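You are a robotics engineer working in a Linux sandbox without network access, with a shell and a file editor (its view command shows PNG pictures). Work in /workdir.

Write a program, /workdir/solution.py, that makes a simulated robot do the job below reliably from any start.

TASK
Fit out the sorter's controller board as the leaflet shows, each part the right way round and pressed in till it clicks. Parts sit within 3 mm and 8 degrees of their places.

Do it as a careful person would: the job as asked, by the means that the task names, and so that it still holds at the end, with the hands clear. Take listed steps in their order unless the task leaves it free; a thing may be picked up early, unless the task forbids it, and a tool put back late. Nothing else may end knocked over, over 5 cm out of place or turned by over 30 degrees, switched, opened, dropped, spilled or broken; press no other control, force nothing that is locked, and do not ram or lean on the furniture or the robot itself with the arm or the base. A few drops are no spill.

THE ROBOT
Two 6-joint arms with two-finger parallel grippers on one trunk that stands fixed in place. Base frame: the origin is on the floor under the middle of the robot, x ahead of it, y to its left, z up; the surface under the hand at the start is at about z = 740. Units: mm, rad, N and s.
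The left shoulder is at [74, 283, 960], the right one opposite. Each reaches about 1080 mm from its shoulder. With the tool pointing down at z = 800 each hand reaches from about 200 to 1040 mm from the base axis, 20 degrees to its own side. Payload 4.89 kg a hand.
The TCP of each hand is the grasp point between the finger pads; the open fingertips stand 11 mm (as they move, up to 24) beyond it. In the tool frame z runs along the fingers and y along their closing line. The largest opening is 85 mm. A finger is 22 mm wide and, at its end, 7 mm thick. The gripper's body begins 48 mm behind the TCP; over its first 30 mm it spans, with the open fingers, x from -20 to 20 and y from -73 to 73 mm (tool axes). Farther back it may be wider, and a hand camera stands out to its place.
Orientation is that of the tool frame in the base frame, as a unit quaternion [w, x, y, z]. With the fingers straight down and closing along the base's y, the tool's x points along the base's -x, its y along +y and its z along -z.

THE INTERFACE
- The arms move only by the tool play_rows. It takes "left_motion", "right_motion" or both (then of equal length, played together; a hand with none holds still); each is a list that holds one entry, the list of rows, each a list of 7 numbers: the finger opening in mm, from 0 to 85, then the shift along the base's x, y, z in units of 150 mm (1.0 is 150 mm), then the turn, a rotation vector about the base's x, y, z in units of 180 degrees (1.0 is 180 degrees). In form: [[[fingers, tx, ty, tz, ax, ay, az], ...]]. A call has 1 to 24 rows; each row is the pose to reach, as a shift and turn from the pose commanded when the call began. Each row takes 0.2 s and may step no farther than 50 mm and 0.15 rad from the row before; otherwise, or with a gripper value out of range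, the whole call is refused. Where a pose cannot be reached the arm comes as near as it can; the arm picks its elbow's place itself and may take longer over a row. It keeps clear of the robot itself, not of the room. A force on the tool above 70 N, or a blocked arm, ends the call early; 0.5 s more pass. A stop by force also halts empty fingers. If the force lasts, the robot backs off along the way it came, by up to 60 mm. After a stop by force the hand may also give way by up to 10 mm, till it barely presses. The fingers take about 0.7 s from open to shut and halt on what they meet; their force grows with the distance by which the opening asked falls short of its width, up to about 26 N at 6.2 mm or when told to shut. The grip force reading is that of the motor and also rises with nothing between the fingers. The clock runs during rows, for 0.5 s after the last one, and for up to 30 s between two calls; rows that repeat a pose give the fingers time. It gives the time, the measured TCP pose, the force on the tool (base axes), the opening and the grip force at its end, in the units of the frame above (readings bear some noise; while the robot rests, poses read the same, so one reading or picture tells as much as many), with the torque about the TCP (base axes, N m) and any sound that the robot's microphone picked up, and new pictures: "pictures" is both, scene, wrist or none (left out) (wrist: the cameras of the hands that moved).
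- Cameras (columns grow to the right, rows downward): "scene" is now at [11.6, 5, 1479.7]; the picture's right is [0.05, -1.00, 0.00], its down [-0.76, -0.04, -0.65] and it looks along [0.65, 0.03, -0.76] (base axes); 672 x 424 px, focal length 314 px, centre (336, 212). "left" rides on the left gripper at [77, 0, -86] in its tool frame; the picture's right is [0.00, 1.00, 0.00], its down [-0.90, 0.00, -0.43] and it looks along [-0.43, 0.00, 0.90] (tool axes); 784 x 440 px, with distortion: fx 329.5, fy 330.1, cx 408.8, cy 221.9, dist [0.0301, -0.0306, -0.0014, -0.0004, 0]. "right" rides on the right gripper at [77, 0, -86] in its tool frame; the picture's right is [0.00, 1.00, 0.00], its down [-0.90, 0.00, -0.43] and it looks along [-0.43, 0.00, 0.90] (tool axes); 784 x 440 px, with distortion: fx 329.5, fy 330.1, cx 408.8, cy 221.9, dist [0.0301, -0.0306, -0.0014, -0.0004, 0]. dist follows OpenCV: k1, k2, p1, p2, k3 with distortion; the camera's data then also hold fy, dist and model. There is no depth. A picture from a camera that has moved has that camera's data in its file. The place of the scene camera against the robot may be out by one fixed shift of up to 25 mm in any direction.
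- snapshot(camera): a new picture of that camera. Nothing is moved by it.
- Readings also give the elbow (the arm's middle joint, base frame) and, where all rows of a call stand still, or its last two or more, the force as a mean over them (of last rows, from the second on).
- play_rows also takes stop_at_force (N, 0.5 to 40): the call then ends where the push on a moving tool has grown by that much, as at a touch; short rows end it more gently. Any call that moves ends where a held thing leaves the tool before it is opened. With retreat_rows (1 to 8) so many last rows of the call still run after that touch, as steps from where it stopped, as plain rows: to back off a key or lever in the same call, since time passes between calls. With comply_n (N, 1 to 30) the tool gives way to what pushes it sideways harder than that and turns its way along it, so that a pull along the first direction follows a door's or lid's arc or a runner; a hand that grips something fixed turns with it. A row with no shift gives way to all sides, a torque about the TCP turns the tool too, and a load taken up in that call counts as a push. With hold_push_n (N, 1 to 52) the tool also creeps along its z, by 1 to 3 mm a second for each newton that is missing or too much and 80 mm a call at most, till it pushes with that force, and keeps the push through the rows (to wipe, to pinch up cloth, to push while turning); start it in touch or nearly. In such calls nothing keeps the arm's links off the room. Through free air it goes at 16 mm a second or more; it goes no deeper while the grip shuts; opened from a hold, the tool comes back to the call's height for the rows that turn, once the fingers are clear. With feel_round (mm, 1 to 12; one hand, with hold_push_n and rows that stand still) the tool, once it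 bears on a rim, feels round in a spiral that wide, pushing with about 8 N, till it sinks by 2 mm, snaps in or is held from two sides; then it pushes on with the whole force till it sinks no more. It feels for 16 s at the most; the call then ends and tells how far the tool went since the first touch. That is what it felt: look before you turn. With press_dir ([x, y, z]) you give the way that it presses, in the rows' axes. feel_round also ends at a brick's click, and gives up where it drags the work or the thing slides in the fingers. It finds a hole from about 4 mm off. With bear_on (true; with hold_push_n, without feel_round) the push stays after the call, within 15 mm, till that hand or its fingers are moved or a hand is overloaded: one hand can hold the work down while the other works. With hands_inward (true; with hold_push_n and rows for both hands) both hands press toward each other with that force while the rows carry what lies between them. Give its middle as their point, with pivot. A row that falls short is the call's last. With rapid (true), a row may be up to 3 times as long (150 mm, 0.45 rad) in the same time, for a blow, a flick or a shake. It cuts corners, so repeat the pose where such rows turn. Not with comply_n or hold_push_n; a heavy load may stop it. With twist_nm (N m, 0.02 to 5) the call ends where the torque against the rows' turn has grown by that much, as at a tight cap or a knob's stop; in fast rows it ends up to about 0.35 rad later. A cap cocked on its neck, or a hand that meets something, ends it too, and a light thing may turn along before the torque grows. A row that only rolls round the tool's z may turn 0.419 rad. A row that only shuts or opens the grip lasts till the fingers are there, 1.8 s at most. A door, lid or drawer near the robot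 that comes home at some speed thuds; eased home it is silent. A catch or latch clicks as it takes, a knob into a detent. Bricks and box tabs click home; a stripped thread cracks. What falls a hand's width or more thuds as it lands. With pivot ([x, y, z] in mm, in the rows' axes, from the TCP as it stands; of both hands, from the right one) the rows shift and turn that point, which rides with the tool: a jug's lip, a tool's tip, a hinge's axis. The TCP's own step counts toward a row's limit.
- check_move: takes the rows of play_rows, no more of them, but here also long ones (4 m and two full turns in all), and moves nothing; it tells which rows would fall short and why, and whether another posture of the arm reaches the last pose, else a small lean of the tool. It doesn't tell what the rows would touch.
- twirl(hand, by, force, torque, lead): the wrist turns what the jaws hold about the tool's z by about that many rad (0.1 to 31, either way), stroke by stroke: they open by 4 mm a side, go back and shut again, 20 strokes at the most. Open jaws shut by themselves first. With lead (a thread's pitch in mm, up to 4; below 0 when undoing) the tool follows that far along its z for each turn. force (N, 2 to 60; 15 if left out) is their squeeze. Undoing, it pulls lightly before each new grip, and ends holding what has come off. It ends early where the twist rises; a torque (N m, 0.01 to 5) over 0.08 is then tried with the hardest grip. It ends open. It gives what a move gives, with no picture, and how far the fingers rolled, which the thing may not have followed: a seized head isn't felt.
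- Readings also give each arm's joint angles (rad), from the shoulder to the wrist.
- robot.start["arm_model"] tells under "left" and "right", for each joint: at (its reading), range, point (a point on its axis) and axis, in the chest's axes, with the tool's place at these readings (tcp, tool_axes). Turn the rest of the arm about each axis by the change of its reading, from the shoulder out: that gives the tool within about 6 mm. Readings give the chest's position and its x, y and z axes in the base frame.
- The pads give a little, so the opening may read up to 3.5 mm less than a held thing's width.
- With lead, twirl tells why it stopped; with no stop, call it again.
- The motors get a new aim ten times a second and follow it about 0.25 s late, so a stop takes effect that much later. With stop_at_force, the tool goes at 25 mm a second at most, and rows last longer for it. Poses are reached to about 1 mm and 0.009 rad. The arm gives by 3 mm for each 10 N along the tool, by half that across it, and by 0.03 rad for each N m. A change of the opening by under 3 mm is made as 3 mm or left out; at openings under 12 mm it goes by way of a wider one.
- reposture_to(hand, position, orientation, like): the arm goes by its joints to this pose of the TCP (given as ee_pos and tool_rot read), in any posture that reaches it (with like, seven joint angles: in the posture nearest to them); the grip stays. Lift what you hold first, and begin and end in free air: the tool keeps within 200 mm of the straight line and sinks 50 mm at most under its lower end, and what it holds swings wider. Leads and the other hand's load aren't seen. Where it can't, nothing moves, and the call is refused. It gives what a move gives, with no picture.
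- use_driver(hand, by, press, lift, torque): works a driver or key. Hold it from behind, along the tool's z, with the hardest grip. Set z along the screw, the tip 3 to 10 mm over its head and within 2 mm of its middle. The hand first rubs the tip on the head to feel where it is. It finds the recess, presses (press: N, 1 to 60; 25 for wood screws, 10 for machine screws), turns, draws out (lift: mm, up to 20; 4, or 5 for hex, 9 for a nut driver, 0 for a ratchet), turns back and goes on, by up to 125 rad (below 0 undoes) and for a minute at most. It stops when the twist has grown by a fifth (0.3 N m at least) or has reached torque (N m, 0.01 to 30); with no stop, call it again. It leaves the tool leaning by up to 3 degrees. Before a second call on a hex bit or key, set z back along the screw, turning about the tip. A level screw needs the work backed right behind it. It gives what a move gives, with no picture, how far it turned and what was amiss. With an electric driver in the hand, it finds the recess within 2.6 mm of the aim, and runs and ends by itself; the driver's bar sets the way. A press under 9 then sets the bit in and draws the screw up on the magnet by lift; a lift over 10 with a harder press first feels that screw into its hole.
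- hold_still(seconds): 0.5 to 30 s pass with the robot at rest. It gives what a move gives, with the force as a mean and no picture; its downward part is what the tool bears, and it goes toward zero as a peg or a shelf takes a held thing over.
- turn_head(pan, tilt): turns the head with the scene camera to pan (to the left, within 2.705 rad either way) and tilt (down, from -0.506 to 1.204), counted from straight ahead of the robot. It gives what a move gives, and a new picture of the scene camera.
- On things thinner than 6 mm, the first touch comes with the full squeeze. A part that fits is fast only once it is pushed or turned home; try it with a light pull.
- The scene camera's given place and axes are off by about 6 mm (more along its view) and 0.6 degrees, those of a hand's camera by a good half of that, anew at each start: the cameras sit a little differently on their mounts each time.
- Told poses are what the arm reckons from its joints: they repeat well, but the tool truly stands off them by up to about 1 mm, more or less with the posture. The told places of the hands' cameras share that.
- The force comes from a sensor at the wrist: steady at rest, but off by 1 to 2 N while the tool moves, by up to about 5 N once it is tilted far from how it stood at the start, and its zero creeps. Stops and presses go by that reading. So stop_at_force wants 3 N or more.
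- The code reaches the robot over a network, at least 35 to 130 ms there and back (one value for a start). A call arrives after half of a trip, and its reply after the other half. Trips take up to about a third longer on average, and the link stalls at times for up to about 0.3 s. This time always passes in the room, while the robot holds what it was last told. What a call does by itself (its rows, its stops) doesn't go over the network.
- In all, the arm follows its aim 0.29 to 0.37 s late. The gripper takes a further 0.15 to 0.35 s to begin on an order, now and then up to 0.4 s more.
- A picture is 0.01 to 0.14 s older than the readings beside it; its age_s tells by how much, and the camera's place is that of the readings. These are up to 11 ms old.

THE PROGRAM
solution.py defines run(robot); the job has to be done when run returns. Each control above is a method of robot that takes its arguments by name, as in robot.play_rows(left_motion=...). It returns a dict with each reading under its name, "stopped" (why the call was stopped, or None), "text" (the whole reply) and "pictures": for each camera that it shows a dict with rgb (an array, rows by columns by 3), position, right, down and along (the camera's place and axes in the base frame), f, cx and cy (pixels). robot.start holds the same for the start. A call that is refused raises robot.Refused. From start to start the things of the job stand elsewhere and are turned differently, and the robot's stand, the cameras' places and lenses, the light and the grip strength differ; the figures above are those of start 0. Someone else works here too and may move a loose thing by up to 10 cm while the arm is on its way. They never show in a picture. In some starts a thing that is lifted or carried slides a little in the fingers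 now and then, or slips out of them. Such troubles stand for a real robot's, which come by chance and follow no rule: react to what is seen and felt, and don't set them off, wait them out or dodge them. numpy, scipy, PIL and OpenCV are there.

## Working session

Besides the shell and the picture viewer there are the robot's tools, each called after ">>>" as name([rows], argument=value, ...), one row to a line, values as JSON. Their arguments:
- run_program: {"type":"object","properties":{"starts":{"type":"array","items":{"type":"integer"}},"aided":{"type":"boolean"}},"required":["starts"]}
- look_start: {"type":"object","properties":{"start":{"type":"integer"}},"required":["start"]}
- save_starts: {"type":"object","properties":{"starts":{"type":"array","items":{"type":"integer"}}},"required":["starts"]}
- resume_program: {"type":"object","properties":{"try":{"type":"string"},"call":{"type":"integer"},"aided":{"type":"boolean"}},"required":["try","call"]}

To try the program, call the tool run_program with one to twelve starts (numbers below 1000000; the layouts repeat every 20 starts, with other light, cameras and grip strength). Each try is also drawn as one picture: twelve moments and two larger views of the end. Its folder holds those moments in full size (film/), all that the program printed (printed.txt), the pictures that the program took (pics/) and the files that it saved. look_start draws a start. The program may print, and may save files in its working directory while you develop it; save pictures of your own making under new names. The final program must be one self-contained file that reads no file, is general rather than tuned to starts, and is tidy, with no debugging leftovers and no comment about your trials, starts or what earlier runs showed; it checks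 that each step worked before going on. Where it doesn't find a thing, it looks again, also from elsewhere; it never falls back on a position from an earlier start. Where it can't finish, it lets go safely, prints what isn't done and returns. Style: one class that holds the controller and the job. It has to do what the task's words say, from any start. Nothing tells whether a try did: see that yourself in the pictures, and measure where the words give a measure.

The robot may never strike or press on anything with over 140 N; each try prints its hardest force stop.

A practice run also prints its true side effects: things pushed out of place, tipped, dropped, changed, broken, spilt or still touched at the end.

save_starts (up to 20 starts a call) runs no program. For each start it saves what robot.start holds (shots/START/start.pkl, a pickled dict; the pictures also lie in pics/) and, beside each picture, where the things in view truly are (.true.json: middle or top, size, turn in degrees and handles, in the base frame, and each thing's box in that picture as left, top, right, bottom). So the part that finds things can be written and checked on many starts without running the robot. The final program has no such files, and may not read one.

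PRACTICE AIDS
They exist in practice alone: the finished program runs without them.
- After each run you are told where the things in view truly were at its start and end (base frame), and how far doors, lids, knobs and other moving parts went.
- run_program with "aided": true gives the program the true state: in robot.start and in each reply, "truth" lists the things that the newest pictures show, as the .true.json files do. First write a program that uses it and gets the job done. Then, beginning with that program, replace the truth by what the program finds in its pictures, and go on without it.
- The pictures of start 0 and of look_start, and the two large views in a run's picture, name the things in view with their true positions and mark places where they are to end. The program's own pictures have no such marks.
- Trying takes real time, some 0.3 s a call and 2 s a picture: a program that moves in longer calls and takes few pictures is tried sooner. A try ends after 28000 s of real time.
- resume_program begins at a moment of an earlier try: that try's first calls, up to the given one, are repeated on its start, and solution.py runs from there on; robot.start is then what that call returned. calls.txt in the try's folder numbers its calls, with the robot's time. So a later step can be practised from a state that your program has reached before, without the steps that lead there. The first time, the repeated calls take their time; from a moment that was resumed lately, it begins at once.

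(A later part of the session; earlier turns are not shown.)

```bash
cd /workdir && cat src/e_plan.py && cat src/b_models.py
```

```text
# ---------------------------------------------------------------- planning the grips

TOP = turn('y', 180)
LEAST_CONTACT = 10.0
PLAYS = ((5.0, 0.0), (2.6, 0.5))
FINGERS = make_shape(finger_solids(0), 2.0).points - (0, 0, tip_depth(0))
FINGERS = FINGERS[FINGERS[:, 2] > -47]
FINGER_BLOCKS = np.float32([corners_of(solid)[[0, 6]] - (0, 0, tip_depth(0)) for solid in finger_solids(0)[4:]])


def twins(name):
    """The turns about its upright axis that leave a part the same."""
    return [turn('z', degrees) for degrees in range(0, 360, 15 if is_round(name) else 360)]


@functools.lru_cache(maxsize=None)
def fine_skin(name):
    return skin(SHAPES[name], 1.0)[:3]


def grips_along(name, closing, approach, offsets):
    """Grips on a part that close and come in along these of its directions, at every depth and at these offsets aside.

    A grip's tips is the fingertips' pose in the part's frame; its hold grows with what the pads get to touch."""
    points, normals, areas = fine_skin(name)
    rot, middle = np.array([np.cross(closing, approach), closing, approach]).T, SHAPES[name].middle
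    x, y, z = ((points - middle) @ rot).T
    depths, grips = np.arange(z.min() + 3, z.max() + 2, 0.6 if np.ptp(z) < 12 else 1.0), []
    for offset in offsets:
        cover = np.clip(PAD_WIDTH / 2 - 0.3 - abs(x - offset), 0, 1) * np.clip(depths[:, None] - 0.3 - z, 0, 1)
        ends, touched, centres = [], [], []
        for side in (-1, 1):
            ends.append(np.where(cover > 0, side * y, -99).max(1))
            touch = cover * areas * np.maximum(side * normals @ closing, 0) ** 4 \
                * np.exp(np.minimum(side * y - ends[-1][:, None], 0) / 1.2)
            touched.append(touch.sum(1) + 1e-6)
            centres.append(touch @ np.c_[x, z] / touched[-1][:, None])
        contact = np.minimum(*touched) * np.exp(-(np.subtract(*centres) ** 2).sum(1) / 25)
        centre, width = (ends[1] - ends[0]) / 2, ends[0] + ends[1]
        swept = (abs(x - offset) < PAD_WIDTH / 2 + 1.5) & (z < depths[:, None] + 1.5)
        span = 2 * np.where(swept, abs(y - centre[:, None]), 0).max(1)
        grips += [SimpleNamespace(tips=frame(rot, middle + rot @ (offset, centre[i], depths[i])), width=width[i], span=span[i],
                                  hold=math.log(min(contact[i], 150)) + 0.001 * contact[i] - 0.01 * abs(offset))
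                  for i in np.flatnonzero((contact > LEAST_CONTACT) & (span < width + 2.5) & (span < 65))]
    return grips


def tool_of(grip):
    """The tool's pose in the part's frame."""
    return grip.tips @ shift(0, 0, -tip_depth(grip.width))


def both_ways(grip):
    """The grip with the hand's camera on the one side and on the other."""
    return [grip, changed(grip, tips=grip.tips @ turn('z', 180))]


def finger_points(poses, gaps):
    """Points on the lower fingers, for fingertips at these poses and openings."""
    points = FINGERS + np.sign(FINGERS) * (0, 0.5, 0) * np.reshape(gaps, (-1, 1, 1))
    return (points @ poses[:, :3, :3].transpose(0, 2, 1) + poses[:, None, :3, 3]).astype(np.float32)


def make_terrain(things, centre):
    """How high these things, each solids at a pose, stand around centre: with a narrow berth and with a wide one.

    The wide one also allows for leads and the like beside the mat."""
    origin, heights = np.round(centre[:2]) - 90, np.full((181, 181), TABLE, np.float32)
    blocks = [apply(pose, corners_of(solid)) for solids, pose in things for solid in solids]
    for corners in sorted(blocks, key=lambda corners: corners[:, 2].max()):
        hull = cv2.convexHull(np.round((corners[:, :2] - origin) * 16).astype(np.int32))
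        cv2.fillConvexPoly(heights, hull, float(corners[:, 2].max()), cv2.LINE_8, 4)
    narrow, wide = (cv2.dilate(heights, np.ones((size, size), np.uint8)) for size in (3, 7))
    clutter = np.float32(TABLE + 5 * (abs(origin[0] + np.arange(181)) > 360))
    return SimpleNamespace(origin=origin.astype(np.float32), narrow=narrow, wide=np.maximum(wide, clutter))


def finger_room(poses, gaps, heights, origin):
    points = finger_points(poses, gaps)
    return (points[..., 2] - height_at(heights, points, origin)).min(1)


def with_room(grips, pose, terrain, least):
    """Those grips on a part at pose that stay that far above the terrain, each with the opening that has room."""
    if not grips:
        return []
    poses, spans = pose @ np.array([grip.tips for grip in grips]), np.array([grip.span for grip in grips])
    shut, kept = finger_room(poses, spans, terrain.narrow, terrain.origin), {}
    for play, cost in PLAYS[::-1]:
        gaps = np.maximum(spans + 2 * play, 12.5)
        narrow = np.minimum(shut, finger_room(poses, gaps, terrain.narrow, terrain.origin))
        wide = finger_room(poses, gaps, terrain.wide, terrain.origin)
        for i in np.flatnonzero(narrow >= least):
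            hold = grips[i].hold - cost - 0.4 * (wide[i] < least) - 0.15 * (narrow[i] < 1.5)
            if i not in kept or hold > kept[i].hold:
                kept[i] = changed(grips[i], gap=gaps[i], room=narrow[i], hold=hold)
    return sorted(kept.values(), key=lambda grip: -grip.hold)


def picking_grips(name, pose, terrain):
    """The grips by which a part at pose can be lifted, coming from about straight above; the best first."""
    down, grips = -pose[2, :3], []
    axes = [twin[:3, 0] for twin in twins(name)[:12]] if is_round(name) else list(np.eye(3)[:2])
    for closing in axes + [np.eye(3)[2]]:
        if abs(closing @ down) > (0.14 if is_round(name) and abs(down[2]) < 0.7 else 0.75):
            continue
        straight = unit(down - closing * (closing @ down))
        for degrees in (0, -15, 15, -30, 30):
            approach = Rotation.from_rotvec(closing * math.radians(degrees)).apply(straight)
            lean = math.degrees(math.acos(min(1, approach @ down)))
            grips += [changed(grip, hold=grip.hold - 0.015 * lean)
                      for grip in grips_along(name, closing, approach, np.arange(-16.5, 17, 3 if is_round(name) else 1.5))]
    return with_room(grips, pose, terrain, 0.4)


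def ways_out(name, pose, terrain):
    """The slides that are open to a part: each one's heading, length and how well it then lies for a grip.

    A part that is pushed turns till one of its sides lies flat on the finger, and gives way to walls."""
    def buried(moved):
        there = apply(moved, points)
        return (there[:, 2] + 2 < height_at(terrain.narrow, there[None], terrain.origin)).mean()

    def under(heights, moved):
        return height_at(heights, apply(moved, [[centre]]), terrain.origin)[0, 0]

    points, side = apply(pose, fine_skin(name)[0]), pose[:3, np.abs(pose[2, :3]).argmin()]
    centre, level = points.mean(0), np.full_like(terrain.narrow, points[:, 2].min() + 0.6)
    grips = first_of(picking_grips(name, pose, changed(terrain, narrow=level, wide=level)), by_offset=False)[:8]
    steps = cv2.morphologyEx(terrain.narrow, cv2.MORPH_GRADIENT, np.ones((3, 3), np.uint8)) > 2
    free = cv2.distanceTransform(np.uint8(~steps), cv2.DIST_L2, 3)
    for degrees in range(0, 360, 15):
        heading, twist = degrees + math.degrees(math.atan2(side[1], side[0])), (degrees + 45) % 90 - 45
        way, aside = shift(*centre) @ turn('z', heading), 0
        for length in range(5, 61, 5):
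            turned = turn('z', twist * min(1, length / 20) - heading) @ shift(*-centre)
            aside = next((y for y in aside + np.array([0, -1.3, 1.3, -2.6, 2.6])
                          if buried(way @ shift(length, y, 0) @ turned) < buried(np.eye(4)) + 0.02), math.inf)
            if abs(aside) > 6:
                break
            moved = way @ shift(length, aside, 0) @ turned
            hold = max((grip.hold for grip in with_room(grips, moved @ pose, terrain, 0.4)), default=0)
            falls = under(terrain.narrow, moved) < points[:, 2].min() - 3
            yield heading, length, (min(hold, 2.5) * (not falls) + 0.05 * min(under(free, moved), 28)
                                    - 0.012 * length - 0.006 * abs(twist) - 0.05 * abs(aside))


def shoves(name, pose, terrain):
    """Pushes with the shut fingers that bring a part where there is more room to grip it."""
    points = apply(pose, fine_skin(name)[0])
    centre, low = points.mean(0), points[:, 2].min()
    own, places = make_terrain([(SOLIDS[name], pose)], centre), np.arange(-56, 60, 2)
    for heading, slides in itertools.groupby(ways_out(name, pose, terrain), key=lambda slide: slide[0]):
        slides, way = list(slides), shift(*centre[:2], 0) @ turn('z', heading)
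        for across, aside in [(90, aside) for aside in (0, -3, 3, -6, 6)] + [(0, aside) for aside in (0, -3, 3)]:
            track = np.array([way @ shift(x, aside, 0) @ turn('z', across) @ TOP for x in places])
            first = max(0, np.argmax(finger_room(track, 0, own.narrow, own.origin) + max(low, TABLE) + 1.5 < 0) - 2)
            needs = 1.2 - finger_room(track[first:], 0, terrain.narrow, terrain.origin)
            for _, length, worth in slides:
                height = max(low + 1.2, needs[:length // 2 + 4].max())
                if height < centre[2] + 0.25 * (centre[2] - low):
                    grip = SimpleNamespace(tips=inverse(pose) @ shift(0, 0, height) @ track[first], width=0.0, gap=0.0)
                    yield SimpleNamespace(way='shove', pose=pose, grip=grip, slide=(length + 4) * way[:3, 0],
                                          worth=worth - 0.03 * abs(aside) - 0.15 * (not across))


@functools.lru_cache(maxsize=None)
def top_grips(name):
    """The grips from a part's top, by which it can be pressed in."""
    grips = []
    for across, degrees in itertools.product((0, 90), (0, -15, 15, -28, 28)):
        rot = (turn('z', across) @ TOP @ turn('y', degrees))[:3, :3]
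        grips += [changed(grip, hold=grip.hold - 0.025 * abs(degrees) - across / 100)
                  for grip in grips_along(name, rot[:, 1], rot[:, 2], (0,))]
    return grips


@functools.lru_cache(maxsize=None)
def hand_shape(gap):
    return make_shape(finger_solids(gap) + WRIST.solids, 6.0)


def fingers_clear(first, grips, room):
    """For each of these grips, whether its fingers keep that far off those of a first one, shut or open."""
    poses, clear = inverse(first.tips) @ np.array([grip.tips for grip in grips]), True
    for own, theirs in ((first.width, 'gap'), (first.width, 'width'), (first.width + 8, 'width')):
        x, y, z = np.moveaxis(finger_points(poses, [getattr(grip, theirs) for grip in grips]), -1, 0)
        x, y = abs(x), abs(y) - np.float32(own / 2)
        for low, high in FINGER_BLOCKS:
            outside = np.max([x - high[0], low[1] - y, y - high[1], low[2] - z, z - high[2]], axis=0)
            clear &= outside.min(1) > room
    return clear


def hands_clear(first, second):
    """Whether two hands with these grips on one part keep well off each other."""
    rooms = []
    for a, b in ((first, second), (second, first)):
        points = hand_shape(round(b.width + 8)).points
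        points = apply(inverse(tool_of(a)) @ tool_of(b), points[points[:, 2] < -25])
        rooms.append(distance(hand_shape(round(a.width + 8)), points).min())
    return min(rooms) > 8 and first.tips[:3, 2] @ second.tips[:3, 2] < 0.35


def meeting_turn(giver, give, take):
    """How a part is turned for a handover, so that the hands come at it from their own sides and from above."""
    a, b = give.tips[:3, 2], take.tips[:3, 2]
    across, down = unit(a - b), unit(a + b + 0.02 * give.tips[:3, 1])
    down = unit(down - across * (down @ across))
    x, z = SIDE[giver] * across, -down
    return frame(np.array([x, np.cross(z, x), z]))


def alike(a, b):
    """Whether two grips come in the same way."""
    return np.allclose(a.tips[:3, :3], b.tips[:3, :3], atol=0.01)


def first_of(grips, by_offset):
    """Of the grips that come in the same way, and at the same offset if that is to count, the first."""
    first = {}
    for grip in grips:
        offset = round(grip.tips[:3, 0] @ grip.tips[:3, 3], 1)
        first.setdefault((*np.round(grip.tips[:3, :3], 2).ravel(), by_offset and offset), grip)
    return list(first.values())


def few(grips):
    """The grips that come in as the first one does that closes the same way."""
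    first = {}
    return [grip for grip in grips if alike(grip, first.setdefault(tuple(np.round(grip.tips[:3, 1])), grip))]


# ---------------------------------------------------------------- the kit

PIN, KNOB_RISE = 7.0, 0.5
TABLE, HOLDER_TOP, BOARD_TOP, SOCKET_TOP = -8.0, 10.0, 12.6, 21.6


def relay(colour):
    return [box(0, 0, 23.8, 19.8, 0, 22.9, colour),
            box(-6, 0, 1.2, 6.1, -PIN, 0, 'steel'), box(5, 0, 6.3, 1.2, -PIN, 0, 'steel')]


def fuse(colour):
    return [box(0, 0, 19, 4.4, 0, 12.4, colour), box(0, 0, 20, 6, 12.4, 15, colour)] \
        + [box(x, 0, 5.2, 1.3, -PIN, 0, 'steel') for x in (-5.5, 5.5)]


def plug(ways):
    width, places = 5.08 * ways, 5.08 * (np.arange(ways) - (ways - 1) / 2)
    return [box(0, 0, width, 13, 0, 16, 'green'), keyed(0, 0, width - 1.4, 7, 2.4, -PIN, 0, 'green')] \
        + [box(x, -6.45, 3.3, 0.25, 4, 8.4, 'hole') for x in places] \
        + [rod(x, 1.4, 3.2, 15.9, 16.3, 'steel', 10) for x in places]


def module(colour, width, depth, row, back, front):
    """A small circuit board on a long and a short row of pins."""
    return [box(0, 0, width, depth, 7, 8.6, colour)] \
        + [box(0, y, n + 0.7, 2.8, 0, 7, 'black') for y, n in ((row, back), (-row, front))] \
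        + [box(0, y, n, 2.1, -PIN, 0, 'brass') for y, n in ((row, back), (-row, front))]


SOLIDS = {
    'display': module('white', 40, 29, 11, 18, 6) + [box(0, 0, 34, 17, 8.6, 10.5, 'steel')],
    'processor': module('navy', 54, 26, 10, 44, 34)
    + [box(11.5, 0, 19, 14.2, 8.6, 11.8, 'steel'), box(-23.5, 0, 7, 8, 8.6, 11.7, 'steel'),
       box(-8.8, 0, 7.8, 7.8, 8.6, 10.1, 'black')],
    'driver': module('red', 22, 20, 7.5, 18, 12) + [box(0, 0, 13.7, 11, 8.6, 11.2, 'steel')]
    + [box(3.1 * i, 0, 1.3, 11, 11.2, 21, 'steel') for i in range(-2, 3)],
    'blue relay': relay('blue'), 'orange relay': relay('orange'),
    'yellow fuse': fuse('yellow'), 'red fuse': fuse('red'), 'purple fuse': fuse('purple'),
    'short plug': plug(3), 'medium plug': plug(4), 'long plug': plug(5),
    'knob': [rod(0, 0, 20, 0, 16, 'white', 24), rod(0, 0, 7, -0.1, 0.1, 'hole')],
    'buzzer': [rod(0, 0, 17.6, 0, 13, 'black', 24), rod(0, 0, 5, -PIN, 0, 'brass')],
}
SHAPES = {name: make_shape(solids, 1.0) for name, solids in SOLIDS.items()}

# The leaflet's steps, in their order: each part and where it goes on the board.
PLACES = [('display', -22, 2), ('processor', -90, 2),
          ('driver', 30, 2), ('driver', 72, 2),
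          ('blue relay', -104, 52), ('orange relay', -62, 52), ('blue relay', -20, 52), ('orange relay', 22, 52),
          ('yellow fuse', 110, 60), ('red fuse', 110, 28), ('purple fuse', 110, -4),
          ('short plug', -104, -50), ('long plug', -60, -50), ('short plug', -14, -50), ('medium plug', 30, -50),
          ('knob', 92, -50), ('buzzer', 66, 52)]
FOOTPRINTS = {'display': (26, 30), 'processor': (52, 28), 'driver': (25, 23), 'relay': (26, 22), 'fuse': (24, 10),
              'short plug': (19.4, 13), 'medium plug': (24.4, 13), 'long plug': (29.4, 13),
              'knob': (14, 14), 'buzzer': (16, 16)}
HOLDERS = [('relay', -305, 85, 0), ('relay', -245, 85, 90), ('relay', -185, 85, 0), ('driver', -305, 10, 90),
           ('display', -205, 10, 0), ('fuse', -305, -65, 0), ('short plug', -245, -65, 0),
           ('medium plug', -185, -65, 90), ('buzzer', 185, 85, 0), ('relay', 245, 85, 0), ('driver', 305, 85, 0),
           ('processor', 200, 10, 0), ('long plug', 295, 10, 0), ('fuse', 185, -65, 0),
           ('short plug', 245, -65, 90), ('fuse', 305, -65, 90)]


def footprint(name):
    return FOOTPRINTS.get(name) or FOOTPRINTS[name.split()[-1]]


def slots(name, x, y):
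    """The openings in a socket's top: each is its pin with some play."""
    found = []
    for outline, z0, _, _ in SOLIDS[name]:
        if z0 < 0:
            middle, half = (outline.max(0) + outline.min(0)) / 2, np.ptp(outline, axis=0) / 2
            wide = middle + (outline - middle) * (half + 0.65) / half
            found.append(prism(wide + (x, y), SOCKET_TOP - 0.1, SOCKET_TOP + 0.12, 'hole'))
    return found


MAT = box(3, 25, 683, 287, TABLE, 0, 'mat')
PLATE = box(0, 0, 268, 168, 0, BOARD_TOP - 1.6, 'steel')
CAPACITORS = [rod(x, y, 6, BOARD_TOP, 18.5, 'navy') for x, y in ((56.5, -41.5), (56.5, -53.5), (116, -34))]
HOLDER_SOLIDS = [box(x, y, *np.add(footprint(name), 6)[::-1 if turned else 1], 0, HOLDER_TOP, 'pink')
                 for name, x, y, turned in HOLDERS]
BOARD_SOLIDS = [box(0, 0, 260, 160, BOARD_TOP - 1.6, BOARD_TOP, 'board')] \
    + [box(x, y, *footprint(name), BOARD_TOP, SOCKET_TOP,
           'green' if 'plug' in name else 'steel' if name == 'knob' else 'black') for name, x, y in PLACES] \
    + [rod(x, y, 6, SOCKET_TOP, SOCKET_TOP + 9, 'steel') for name, x, y in PLACES if name == 'knob']
SLOT_SOLIDS = [solid for place in PLACES for solid in slots(*place)]
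BOARD = make_shape(BOARD_SOLIDS + SLOT_SOLIDS, 2.0)
LEAFLET = make_shape([box(-62, 20, 430, 40, 0, 310)], 15.0)
LEAFLET_POSE = shift(0, 178, TABLE) @ turn('x', -30)


# ---------------------------------------------------------------- the arms and hands

HANDS = ('left', 'right')
OTHER = {'left': 'right', 'right': 'left'}
SIDE = {'left': 1, 'right': -1}
PAD_WIDTH, PAD_THICKNESS, PAD_LENGTH = 22.0, 7.0, 37.5
LONGEST_STRETCH, LARGEST_ROLL, FARTHEST_ACROSS = 805.0, 168.0, 240.0


def tip_depth(gap):
    """How far the fingertips stand beyond the TCP at that opening."""
    return math.sqrt(57.5 ** 2 - (gap / 2 - 5.5) ** 2) - 33.3


def finger_solids(gap):
    tip, solids = tip_depth(gap), []
    for side in (-1, 1):
        solids += [box(0, side * (gap + PAD_THICKNESS) / 2, PAD_WIDTH, PAD_THICKNESS, tip - PAD_LENGTH, tip),
                   box(0, side * (gap / 2 + 10.5), 16, 7, tip - 45, tip - 9),
                   box(0, side * (gap / 2 + 7.5), 40, 15, tip - 75, tip - PAD_LENGTH),
                   box(0, side * (gap / 2 + 24), 30, 18, tip - 80, tip - 43)]
    return solids


@functools.lru_cache(maxsize=None)
def finger_shape(gap):
    return make_shape(finger_solids(gap), 2.5)


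WRIST = make_shape([box(0, 0, 76, 130, -110, -48), box(77, 0, 60, 50, -130, -62), rod(0, 0, 95, -300, -110)], 25.0)


def posture(hand, pose):
    """For a tool pose in the base frame: how far the arm is stretched, its last joint's angle in degrees,
    the sine of the angle that keeps its wrist from locking up, and how high the forearm ends."""
    axis = pose[:3, 2]
    wrist = pose[:3, 3] - 242.2 * axis - (60, SIDE[hand] * 420, 960)
    heading = math.atan2(wrist[1], wrist[0]) + SIDE[hand] * math.asin(min(1, 134 / math.hypot(*wrist[:2])))
    ahead = np.array([math.cos(heading), math.sin(heading), 0])
    link = np.cross((-ahead[1], ahead[0], 0), axis)
    knuckle = wrist + 100 * unit(link)
    roll = math.atan2(pose[:3, 0] @ np.cross(axis, link), pose[:3, 0] @ link)
    return SimpleNamespace(stretch=math.hypot(knuckle @ ahead, knuckle[2]), roll=math.degrees(roll),
                           bend=np.linalg.norm(link), height=960 + min(wrist[2], knuckle[2]))


def reaches(hand, pose, floor):
    """Whether an arm gets to that pose with ease, clear of the floor and of the other arm's corner."""
    arm, across = posture(hand, pose), -SIDE[hand] * apply(pose, [(0, 0, 0), (0, 0, -160)])[:, 1]
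    return (250 < arm.stretch < LONGEST_STRETCH and abs(arm.roll) < LARGEST_ROLL and arm.bend > 0.3
            and arm.height > floor + 125 and across.max() < FARTHEST_ACROSS)


def glide(hand, start, end, step):
    """The rows from start to end: a straight line, turning the way that the last joint allows."""
    rolls = [posture(hand, pose).roll for pose in (start, end)]
    lean = swing(start[:3, 2], end[:3, 2])
    length, degrees = apart(start, end)
    count = max(1, math.ceil(length / step), math.ceil(degrees / 8.2))
    while True:
        track = [start]
        for share in np.arange(1, count) / count:
            pose = frame(Rotation.from_rotvec(share * lean).as_matrix() @ start[:3, :3],
                         start[:3, 3] + share * (end[:3, 3] - start[:3, 3]))
            track.append(pose @ turn('z', rolls[0] + share * (rolls[1] - rolls[0]) - posture(hand, pose).roll))
        track.append(end)
        widest = max(apart(a, b)[1] for a, b in zip(track, track[1:]))
        if widest < 8.4 or count > 150:
            return track[1:]
        count = max(count + 1, int(count * widest / 8.4))
```

```bash
cd /workdir && cat src/d_parts.py
```

```text
# ---------------------------------------------------------------- finding the parts

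# Each colour's hue in degrees, and the saturation at which it begins.
HUES = {'red': (32, 0.36), 'orange': (61, 0.3), 'brass': (76, 0.27), 'yellow': (83, 0.25), 'green': (165, 0.31),
        'blue': (242, 0.3), 'navy': (251, 0.27), 'purple': (314, 0.2)}
COLOURS = [*HUES, 'white', 'black', 'hole', 'steel', 'print']
MAT_TONE = (-0.067, -0.1)
SLANTS, EDGE_WORTH, KNOWN_WORTH = 8, 4.0, 0.25
LIKELY, SURE = 0.25, 0.55
FIXED_SOLIDS = [MAT, PLATE] + HOLDER_SOLIDS + BOARD_SOLIDS + CAPACITORS
REGION = np.array([600, 380])
SIGHTLINES = unit(np.array([v for v in itertools.product(range(-5, 6), repeat=3) if np.abs(v).max() == 5], np.float32))


def tones(rgb, tint):
    """Red against green, yellow against blue, and brightness, on a scale that shadows don't stretch."""
    r, g, b = np.moveaxis(np.log(rgb.astype(np.float32) + 10), -1, 0)
    return (r - g) / 2 ** 0.5 - float(tint[0]), (r + g - 2 * b) / 6 ** 0.5 - float(tint[1]), (r + g + b) / 3


def measure_tint(views):
    """A camera's colour cast, from how the bare mat looks in its pictures."""
    grid = plane_points((330, 110), 4) + (0, 25, 0)
    bare = distance(make_body([PLATE] + HOLDER_SOLIDS), grid + (0, 0, 5)) > 10
    seen = np.vstack([rgb[shown & bare] for rgb, shown in (sample(view, grid) for view in views)])
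    return np.median(tones(seen, MAT_TONE)[:2], axis=1)


def likeness(tone, level, colour, shaded):
    """From -1 to 1, how much each pixel looks like that colour; level is the brightness of the ground.

    Between the fingers, shade and glare leave less to go by."""
    a, b, light = tone
    if colour in HUES:
        hue, least = math.radians(HUES[colour][0]), HUES[colour][1] * (0.45 if shaded and colour != 'green' else 1)
        along, across = a * math.cos(hue) + b * math.sin(hue), b * math.cos(hue) - a * math.sin(hue)
        doubt = np.clip(level - light - 0.4, 0, 0.6)
        return np.clip(np.minimum((along - least) / 0.08, (0.08 + 0.15 * along - abs(across)) / 0.05), doubt - 1, 1)
    vivid, light = np.hypot(a, b), light - level
    if colour in ('white', 'steel') and shaded:
        return np.clip((0.16 - vivid) / 0.05, -1, 0.7)
    if colour == 'white':
        return np.clip(np.minimum((light - 0.12) / 0.12, (0.15 - np.hypot(a - 0.01, b - 0.04)) / 0.04), -1, 1)
    if colour == 'steel':
        unlike_mat = (np.hypot(a - MAT_TONE[0], b - MAT_TONE[1]) - 0.09) / 0.08
        stands_out = np.clip(np.maximum(np.maximum(light - 0.2, -light - 0.3) / 0.15, unlike_mat), -0.15, 0.7)
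        return np.clip(np.minimum(stands_out, (0.16 - vivid) / 0.05), -1, 1)
    return np.clip(np.minimum((-light - 0.55) / 0.2, (0.3 - vivid) / 0.08 if colour == 'black' else 1), -1, 1)


def make_ground(fitted):
    """The kit with the parts at these places fitted, and how high it stands with and without its holders."""
    solids = FIXED_SOLIDS + [(outline + (x, y), z0 + SOCKET_TOP, z1 + SOCKET_TOP, colour)
                             for name, x, y in fitted for outline, z0, z1, colour in SOLIDS[name] if z0 >= 0]
    maps = []
    for left_out in (None, 'pink'):
        heights = np.full(2 * REGION[::-1] + 1, TABLE, np.float32)
        for outline, _, top, colour in sorted(solids, key=lambda solid: solid[2]):
            if colour != left_out:
                cv2.fillConvexPoly(heights, np.round(outline + REGION).astype(np.int32), top)
        maps.append(cv2.erode(heights, np.ones((3, 3), np.uint8)))
    return SimpleNamespace(solids=solids, heights=maps[0], bare=maps[1])


def height_at(heights, points, origin):
    """The heights under a grid of points, on a map with a cell for each millimetre from origin on."""
    cells = (points[..., :2] - origin).astype(np.float32)
    return cv2.remap(heights, cells, None, cv2.INTER_NEAREST, borderMode=cv2.BORDER_REPLICATE)


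def headroom(shape, poses, ground):
    """How far a part at each of these poses is above what bears it; its pins may be in a holder."""
    own = np.vstack([shape.corners, shape.points[::4]])
    points = own @ poses[:, :3, :3].transpose(0, 2, 1) + poses[:, None, :3, 3]
    under = np.where(own[:, 2] < 0, height_at(ground.bare, points, -REGION), height_at(ground.heights, points, -REGION))
    return (points[..., 2] - under).min(1)


def is_round(name):
    return name in ('knob', 'buzzer')


def is_keyed(name):
    return not is_round(name) and 'fuse' not in name


@functools.lru_cache(maxsize=None)
def rests(name):
    """The directions, in a part's own axes, that point up when it lies or stands still on a flat top."""
    shape, found = SHAPES[name], [np.array([0, 0, 1.0])]
    planes = ConvexHull(shape.corners - shape.middle).equations
    for *normal, offset in planes:
        up = -np.array(normal)
        if is_round(name) and abs(up[2]) < 0.99:
            up = np.array([0, 1.0, 0])
        steady = (planes[:, :3] @ (-offset * np.array(normal)) + planes[:, 3]).max() < 0.15
        if steady and max(up @ known for known in found) < 0.95:
            found.append(up)
    return np.array(found)


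@functools.lru_cache(maxsize=None)
def model_of(name):
    """A part's surface and edge points, and how much each of them shows along each line of sight."""
    pitch = 3.0 if np.ptp(SHAPES[name].corners) > 28 else 2.4
    shape = make_shape(SOLIDS[name], pitch)
    points, normals, areas, colours = skin(shape, pitch)
    colours[(colours == 'white') & (normals[:, 2] == 0)] = 'steel'
    if 'relay' in name:
        colours[(normals[:, 2] > 0) & (np.abs(points[:, :2]) < (9, 6)).all(1)] = 'print'
    weights = np.zeros((len(SIGHTLINES), len(points) + len(shape.points)), np.float32)
    for row, line in zip(weights, SIGHTLINES):
        eye = shape.middle + 200 * line
        index = np.flatnonzero(normals @ line > -0.12)
        index = index[np.isinf(cast(shape, points[index] + 0.05 * normals[index], eye + 40 * normals[index]))]
        row[index] = areas[index]
        index = visible(shape, eye)
        row[len(points) + index] = EDGE_WORTH * shape.lengths[index] * np.linalg.norm(np.cross(shape.tangents[index], line), axis=1)
    every = np.vstack([points, shape.points])
    return SimpleNamespace(points=np.c_[every, np.ones(len(every))].T.astype(np.float32), weights=weights,
                           normals=normals.T.astype(np.float32), tangents=shape.tangents.T.astype(np.float32),
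                           layers=np.array([SLANTS + COLOURS.index(colour) for colour in colours], np.float32))


def make_patch(view, target, half=46.0):
    """The piece of a picture around target, as a camera aimed straight at it would show it.

    Its layers tell where there are edges of each slant and where there is each colour, blurred and sharp.
    A colour counts for little where a known thing has it."""
    eye = view.pose[:3, 3]
    far = float(np.linalg.norm(target - eye))
    pose = frame(Rotation.from_rotvec(swing(view.pose[:3, 2], target - eye)).as_matrix() @ view.pose[:3, :3], eye)
    grain = max(far / view.focal[0], 0.5)
    grid = apply(pose, plane_points([round(half / grain) * grain] * 2, grain) + (0, 0, far))
    rgb, shown = sample(view, grid)
    depth, known = np.where(shown, np.float32(1e4), np.float32(0)), np.full(shown.shape, -1)
    for body, place in view.blockers:
        back, colour = inverse(place), body.solids[0][3]
        share = cast(body, apply(back, eye), apply(back, 1.5 * grid[::2, ::2].reshape(-1, 3) - 0.5 * eye))
        share = share.reshape(grid[::2, ::2].shape[:2]).repeat(2, 0).repeat(2, 1)[:len(grid), :len(grid)]
        known[1.5 * far * share < depth] = COLOURS.index(colour) if colour in COLOURS else -1
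        depth = np.minimum(depth, 1.5 * far * share)
    tone = tones(blurred(rgb, 0.5), view.tint)
    level = float(np.median(tone[2][shown])) if shown.any() else 0.0
    smooth = blurred(np.dstack(tone) * (1.2, 1.2, 1.0), 0.6)
    gx, gy = (cv2.Scharr(smooth, cv2.CV_32F, 1 - k, k) / 32 for k in (0, 1))
    slopes = [np.linalg.norm(gy * math.cos(a) - gx * math.sin(a), axis=2) for a in np.arange(SLANTS) * math.pi / SLANTS]
    edges = [np.maximum(slopes[k] - slopes[k - SLANTS // 2] - 0.008, 0) for k in range(SLANTS)]
    edges = [edge / (edge + 0.04) for edge in edges]
    colours = [np.minimum(likeness(tone, level, colour, view.shaded), np.where(known == k, KNOWN_WORTH, 1))
               for k, colour in enumerate(COLOURS[:-1])]
    colours.append(np.clip(3 * blurred(np.max(edges, axis=0), 1.2 / grain) - 0.4, -1, 1))
    layers = [np.vstack([blurred(cv2.dilate(edge, np.ones((size, size), np.uint8)), sigma) - 0.3 for edge in edges]
                        + [blurred(colour, sigma) for colour in colours])
              for size, sigma in ((3, 1.0 / grain), (1, 0.5))]
    return SimpleNamespace(view=view, back=inverse(pose), focal=far / grain, size=len(grid), layers=layers,
                           depth=depth.astype(np.float32), worth=min(1.0, 180 / far))


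def rate(name, poses, patches, sharp):
    """How well the pictures bear out a part at each of these poses, the most that they could,
    and the most that they could with nothing in the way."""
    model, scores, most, whole = model_of(name), 0, 0, 0
    count = len(model.layers)
    best = np.where(np.arange(model.points.shape[1]) < count, np.float32(1), np.float32(0.4))
    for patch in patches:
        local = (patch.back @ poses)[:, :3].astype(np.float32)
        line = -unit(np.einsum('nji,nj->ni', local[:, :, :3], local @ np.float32([*SHAPES[name].middle, 1])))
        weights = model.weights[(line @ SIGHTLINES.T).argmax(1)]
        weights[:, :count] *= np.maximum(line @ model.normals, 0)
        whole += patch.worth * (weights @ best)
        x, y, z = (local[:, k] @ model.points for k in range(3))
        u, v = (np.clip(a * np.float32(patch.focal) / z + (patch.size - 1) / 2, 0, patch.size - 1) for a in (x, y))
        weights *= cv2.remap(patch.depth, u, v, cv2.INTER_NEAREST) > z - 2.5
        slant = np.arctan2(local[:, 1, :3] @ model.tangents, local[:, 0, :3] @ model.tangents)
        v[:, :count] += patch.size * model.layers
        v[:, count:] += patch.size * (np.rint(slant * (SLANTS / math.pi)).astype(np.int16) % SLANTS)
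        scores += patch.worth * np.einsum('nm,nm->n', weights, cv2.remap(patch.layers[sharp], u, v, cv2.INTER_LINEAR))
        most += patch.worth * (weights @ best)
    return scores, most, whole


def settle(name, seeds, judge, spread, rounds=9, keep=32):
    """Improve the best seeds by random steps about the part's middle, dropping the worse ones as it goes.

    spread is the first steps' size along and about the part's axes. Gives the poses that are left, best first."""
    rng, centred = np.random.default_rng(0), shift(*SHAPES[name].middle)
    poses, scores = seeds, judge(seeds, False)
    for k in range(rounds):
        chosen = []
        for i in np.argsort(-scores)[:600]:
            if all(np.trace(poses[i, :3, :3].T @ poses[j, :3, :3]) < 2.9 for j in chosen):
                chosen.append(i)
                if len(chosen) >= max(3, keep * 0.7 ** k):
                    break
        poses, sharp = poses[chosen], k >= rounds - 4
        steps = rng.normal(size=(len(poses), 24 + 6 * k, 6)) * spread * 0.8 ** k
        steps = np.concatenate([steps, -steps], 1)
        tried = judge((poses[:, None] @ centred @ nudge(steps.reshape(-1, 6)).reshape(len(poses), -1, 4, 4)
                       @ inverse(centred)).reshape(-1, 4, 4), sharp).reshape(len(poses), -1)
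        best = np.take_along_axis(steps, np.argsort(-tried)[:, :6, None], 1)
        poses = poses @ centred @ nudge(best.mean(1)) @ inverse(centred)
        scores = judge(poses, sharp)
    order = np.argsort(-scores)
    return poses[order], scores[order]


def resting_poses(name, spot, ground):
    """Poses in which a part could lie about that spot."""
    shape = SHAPES[name]
    tilts = [nudge([0, 0, 0, *(swing(up, (0, 0, 1)) if up[2] > -0.99 else (math.pi, 0, 0))]) for up in rests(name)]
    lying = np.array([turn('z', yaw) @ tilt @ shift(*-shape.middle) for tilt in tilts for yaw in range(0, 360, 15)])
    poses = np.vstack([shift(spot[0] + x, spot[1] + y, 0) @ lying
                       for x, y in itertools.product(range(-10, 11, 5), repeat=2) if math.hypot(x, y) < 12])
    poses[:, 2, 3] -= headroom(shape, poses, ground)
    held = [shift(x, y, HOLDER_TOP) @ turn('z', turned + flip) for kind, x, y, turned in HOLDERS for flip in (0, 180)
            if kind in name and math.dist((x, y), spot[:2]) < 20]
    return np.vstack([poses, *(pose[None] for pose in held)])


def look_alikes(name, pose):
    """The poses in which a part's main block fills about the same room."""
    core = shift(*corners_of(SOLIDS[name][0]).mean(0))
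    return np.array([pose @ core @ frame(rot) @ inverse(core) for rot in Rotation.create_group('O').as_matrix()])


def judged(name, pose, patches, slack, hidden=0.3):
    """A part at about that pose, brought onto the pictures' edges, with how well they bear it out.

    Up to the share given as hidden may be out of sight without counting against it."""
    pose, share, drifts = fit_edges(SHAPES[name], pose, [patch.view for patch in patches], (2, 1.5, 1.5), slack)
    score, most, whole = (value[0] for value in rate(name, pose[None], patches, True))
    sight = min(1, most / whole / (1 - hidden))
    return SimpleNamespace(name=name, pose=pose, drifts=drifts, score=score / sum(patch.worth for patch in patches),
                           quality=sight * math.sqrt(max(score, 0) / (most + 1) * share))


def middle_of(part):
    return apply(part.pose, SHAPES[part.name].middle)


def on_board(part):
    return bool((np.abs(middle_of(part)[:2]) < (134, 84)).all())


def overlap(a, b):
    """Whether two parts would lie well within each other, or one squarely on the other."""
    if math.dist(middle_of(a)[:2], middle_of(b)[:2]) > 55:
        return False
    for p, q in ((a, b), (b, a)):
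        shape, back = SHAPES[p.name], inverse(p.pose)
        plumb = apply(back, middle_of(q) + np.outer(np.arange(-30, 31), (0, 0, 1)))
        within = distance(shape, apply(back @ q.pose, SHAPES[q.name].points)) < -0.7
        if within.mean() > 0.08 or distance(shape, plumb).min() < 2:
            return True
    return False


def find_lying(name, spot, patches, ground):
    """The part as it best fits the pictures of a spot on the table, or None if it is clearly not there."""
    def judge(poses, sharp):
        room = headroom(SHAPES[name], poses, ground)
        lean = np.arccos(np.clip((poses[:, 2, :3] @ rests(name).T).max(1), -1, 1))
        scores, most, _ = rate(name, poses, patches, sharp)
        unlikely = np.clip(-room - 1, 0, 15) + np.clip(room - 1.2, 0, 2) + np.minimum(lean / 0.17, 1)
        return scores - 0.03 * most * unlikely

    seeds = resting_poses(name, spot, ground)
    scores, most, _ = rate(name, seeds, patches[:3], False)
    if scores.max() < 0.1 * most.mean():
        return None
    poses, _ = settle(name, seeds[np.argsort(-scores)[:600]], judge, np.repeat([2.2, 0.17], 3), 7, 40)
    poses, _ = settle(name, np.vstack([poses, look_alikes(name, poses[0])]), judge, np.repeat([0.8, 0.07], 3), 6, 16)
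    pose = poses[0] @ turn('z', 180) if 'fuse' in name and poses[0, 2, 1] + 0.5 * poses[0, :2, 0].sum() < 0 else poses[0]
    part = judged(name, pose, patches, np.repeat([1.0, 0.05], 3))
    misplaced = any(kind not in name and math.dist(part.pose[:3, 3], (x, y, HOLDER_TOP)) < 4.5
                    for kind, x, y, _ in HOLDERS) and part.pose[2, 2] > 0.98
    sunk = -headroom(SHAPES[name], part.pose[None], ground)[0]
    return None if misplaced or sunk > 5 else changed(part, pose=shift(0, 0, sunk * (0 < sunk < 2.5)) @ part.pose)


def ways_held(name, guess, tool):
    """The guess, and the other ways round in which a part could be between the fingers just as well."""
    ways = np.array(sorted(look_alikes(name, guess), key=lambda way: apart(way, guess)[1]))
    widths = np.ptp(tool[:3, 1] @ ways[:, :3, :3] @ corners_of(SOLIDS[name][0]).T, axis=1)
    upright, by_top = ways[1:, :3, 2] @ guess[:3, 2] > 0.7, guess[:3, 2] @ tool[:3, 2] < -0.5
    return ways[np.r_[True, (abs(widths[1:] - widths[0]) < 1.5) & np.where(upright, is_keyed(name), not by_top)]]


def find_held(name, ways, tool, views):
    """A part between the fingers, about at one of these poses; the first is the likeliest.

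    The pads leave it free only to slide along them and to turn about their closing line."""
    def slides(step, count):
        span = step * np.arange(-count, count + 1)
        return np.array([(x, 0, z, 0, angle / 15, 0) for x, z, angle in itertools.product(span, repeat=3)])

    def judge(way, steps, sharp):
        poses = centred @ nudge(steps) @ inverse(centred) @ way
        scores, most, whole = rate(name, poses, patches, sharp)
        slid = ((steps * (1, 0, 1, 0, 15, 0)) ** 2).sum(1)
        return scores / (most + 0.15 * whole) - 0.012 * np.sqrt(slid), poses

    centred, found = frame(tool[:3, :3], apply(ways[0], SHAPES[name].middle)), []
    patches = [make_patch(view, centred[:3, 3]) for view in views]
    for way in ways:
        steps = slides(1.6, 5)
        steps = (steps[np.argsort(-judge(way, steps, False)[0])[:4], None] + slides(0.5, 2)).reshape(-1, 6)
        worth, poses = judge(way, steps, True)
        unlikely = 0.015 * bool(found) + 0.1 * (way[:3, 2] @ ways[0][:3, 2] < 0.7)
        found.append((worth.max() - unlikely, poses[worth.argmax()]))
    worth, pose = max(found, key=lambda choice: choice[0])
    closing = np.abs(tool[:3, 1] @ pose[:3, :3]) > 0.7
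    slack = np.r_[np.where(closing, 0.05, 1.0), np.where(closing, 0.03, 0.002)]
    return changed(judged(name, pose, patches, slack, 0.8), worth=worth)


def sign_of(name):
    """How a part is spotted: by which colours, how high over the ground and on a patch of what size."""
    signs = {'display': (('white',), 16, 10), 'processor': (('navy',), 17, 10), 'driver': (('red', 'brass'), 12, 6),
             'relay': (None, 13, 6), 'fuse': (None, 5, 4), 'plug': (None, 9, 4), 'knob': (None, 15, 4), 'buzzer': (None, 17, 4)}
    colours, height, size = signs[name.split()[-1]]
    return colours or (SOLIDS[name][0][3],), height, size


def spots_of(sign, views, centre, half, ground):
    """Where, within half of centre, the pictures agree on such a sign; the clearest first."""
    colours, height, size = sign
    grid = plane_points(np.add(half, (20, 20)), 2) + (centre[0], centre[1], 0)
    grid[..., 2] = blurred(height_at(ground.bare, grid, -REGION), 4) + height
    total, count = 0, 0.3
    for view in views:
        rgb, shown = sample(view, grid)
        tone = tones(rgb, view.tint)
        level = blurred(tone[2] * shown, 12) / (blurred(shown, 12) + 1e-3)
        weight = shown * np.minimum(1, 300 / np.linalg.norm(grid - view.pose[:3, 3], axis=2)) ** 3
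        total += weight * np.maximum(np.max([likeness(tone, level, colour, False) for colour in colours], axis=0), 0)
        count += weight
    peak = blurred(total / count, size / 2) - blurred(total / count, size * 1.3)
    tops = (peak > 0.05) & (peak == cv2.dilate(peak, np.ones((11, 11), np.uint8))) \
        & (np.abs(grid[..., :2] - centre[:2]) < half).all(2)
    return grid[tops][np.argsort(-peak[tops])]


def patches_at(spot, views, ground, count=4):
    """Patches of a spot from the nearest few views that show it."""
    near = {}
    for solid in ground.solids:
        if np.linalg.norm(solid[0].mean(0) - spot[:2]) < 60 + np.ptp(solid[0], axis=0).max() / 2:
            near.setdefault({'board': 'green', 'steel': None}.get(solid[3], solid[3]), []).append(solid)
    bodies = [(make_body([(*solid[:3], colour) for solid in solids]), np.eye(4)) for colour, solids in near.items()]
    around = spot + 12 * np.vstack([np.eye(3), -np.eye(3)])
    views = sorted((view for view in views if shows(view, around).sum() > 4),
                   key=lambda view: np.linalg.norm(view.pose[:3, 3] - spot))
    return [make_patch(past(view, bodies), spot) for view in views[:count]]


def identify(names, spot, views, ground):
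    """Of these parts, the one that best fits the pictures of a spot, if any does."""
    patches = patches_at(spot, views, ground)
    fits = [find_lying(name, spot, patches, ground) for name in dict.fromkeys(names) if len(patches) > 1]
    return [part for part in sorted(filter(None, fits), key=lambda part: part.score)[-1:] if part.quality > LIKELY]


def distinct(parts):
    """These parts, less those that a likelier one leaves no room for; the likeliest first."""
    kept = []
    for part in sorted(parts, key=lambda part: -part.score * part.quality):
        if not any(overlap(part, other) for other in kept):
            kept.append(part)
    return sorted(kept, key=lambda part: -part.quality)


def find_parts(wanted, views, centre, half, tries, ground):
    """All that looks like one of the wanted parts within half of centre."""
    found = []
    for sign in dict.fromkeys(map(sign_of, wanted)):
        names, seen = [name for name in wanted if sign_of(name) == sign], []
        for spot in spots_of(sign, views, centre, half, ground)[:tries + len(names)]:
            sure = [middle_of(part)[:2] for part in seen if part.quality > SURE]
            if len(sure) < len(names) and all(math.dist(spot[:2], other) > 11 for other in sure):
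                seen += identify(names, spot, views, ground)
        found += seen
    return distinct(found)


def comb(name, views, centre, half, ground):
    """Try a part at every spot within half of centre, for where its colour does not stand out."""
    spots = plane_points(half, 18) + (centre[0], centre[1], 0)
    spots[..., 2] = np.minimum(blurred(height_at(ground.bare, spots, -REGION), 0.5), BOARD_TOP) + 9
    return distinct([part for spot in spots.reshape(-1, 3) for part in identify([name], spot, views, ground)])
```

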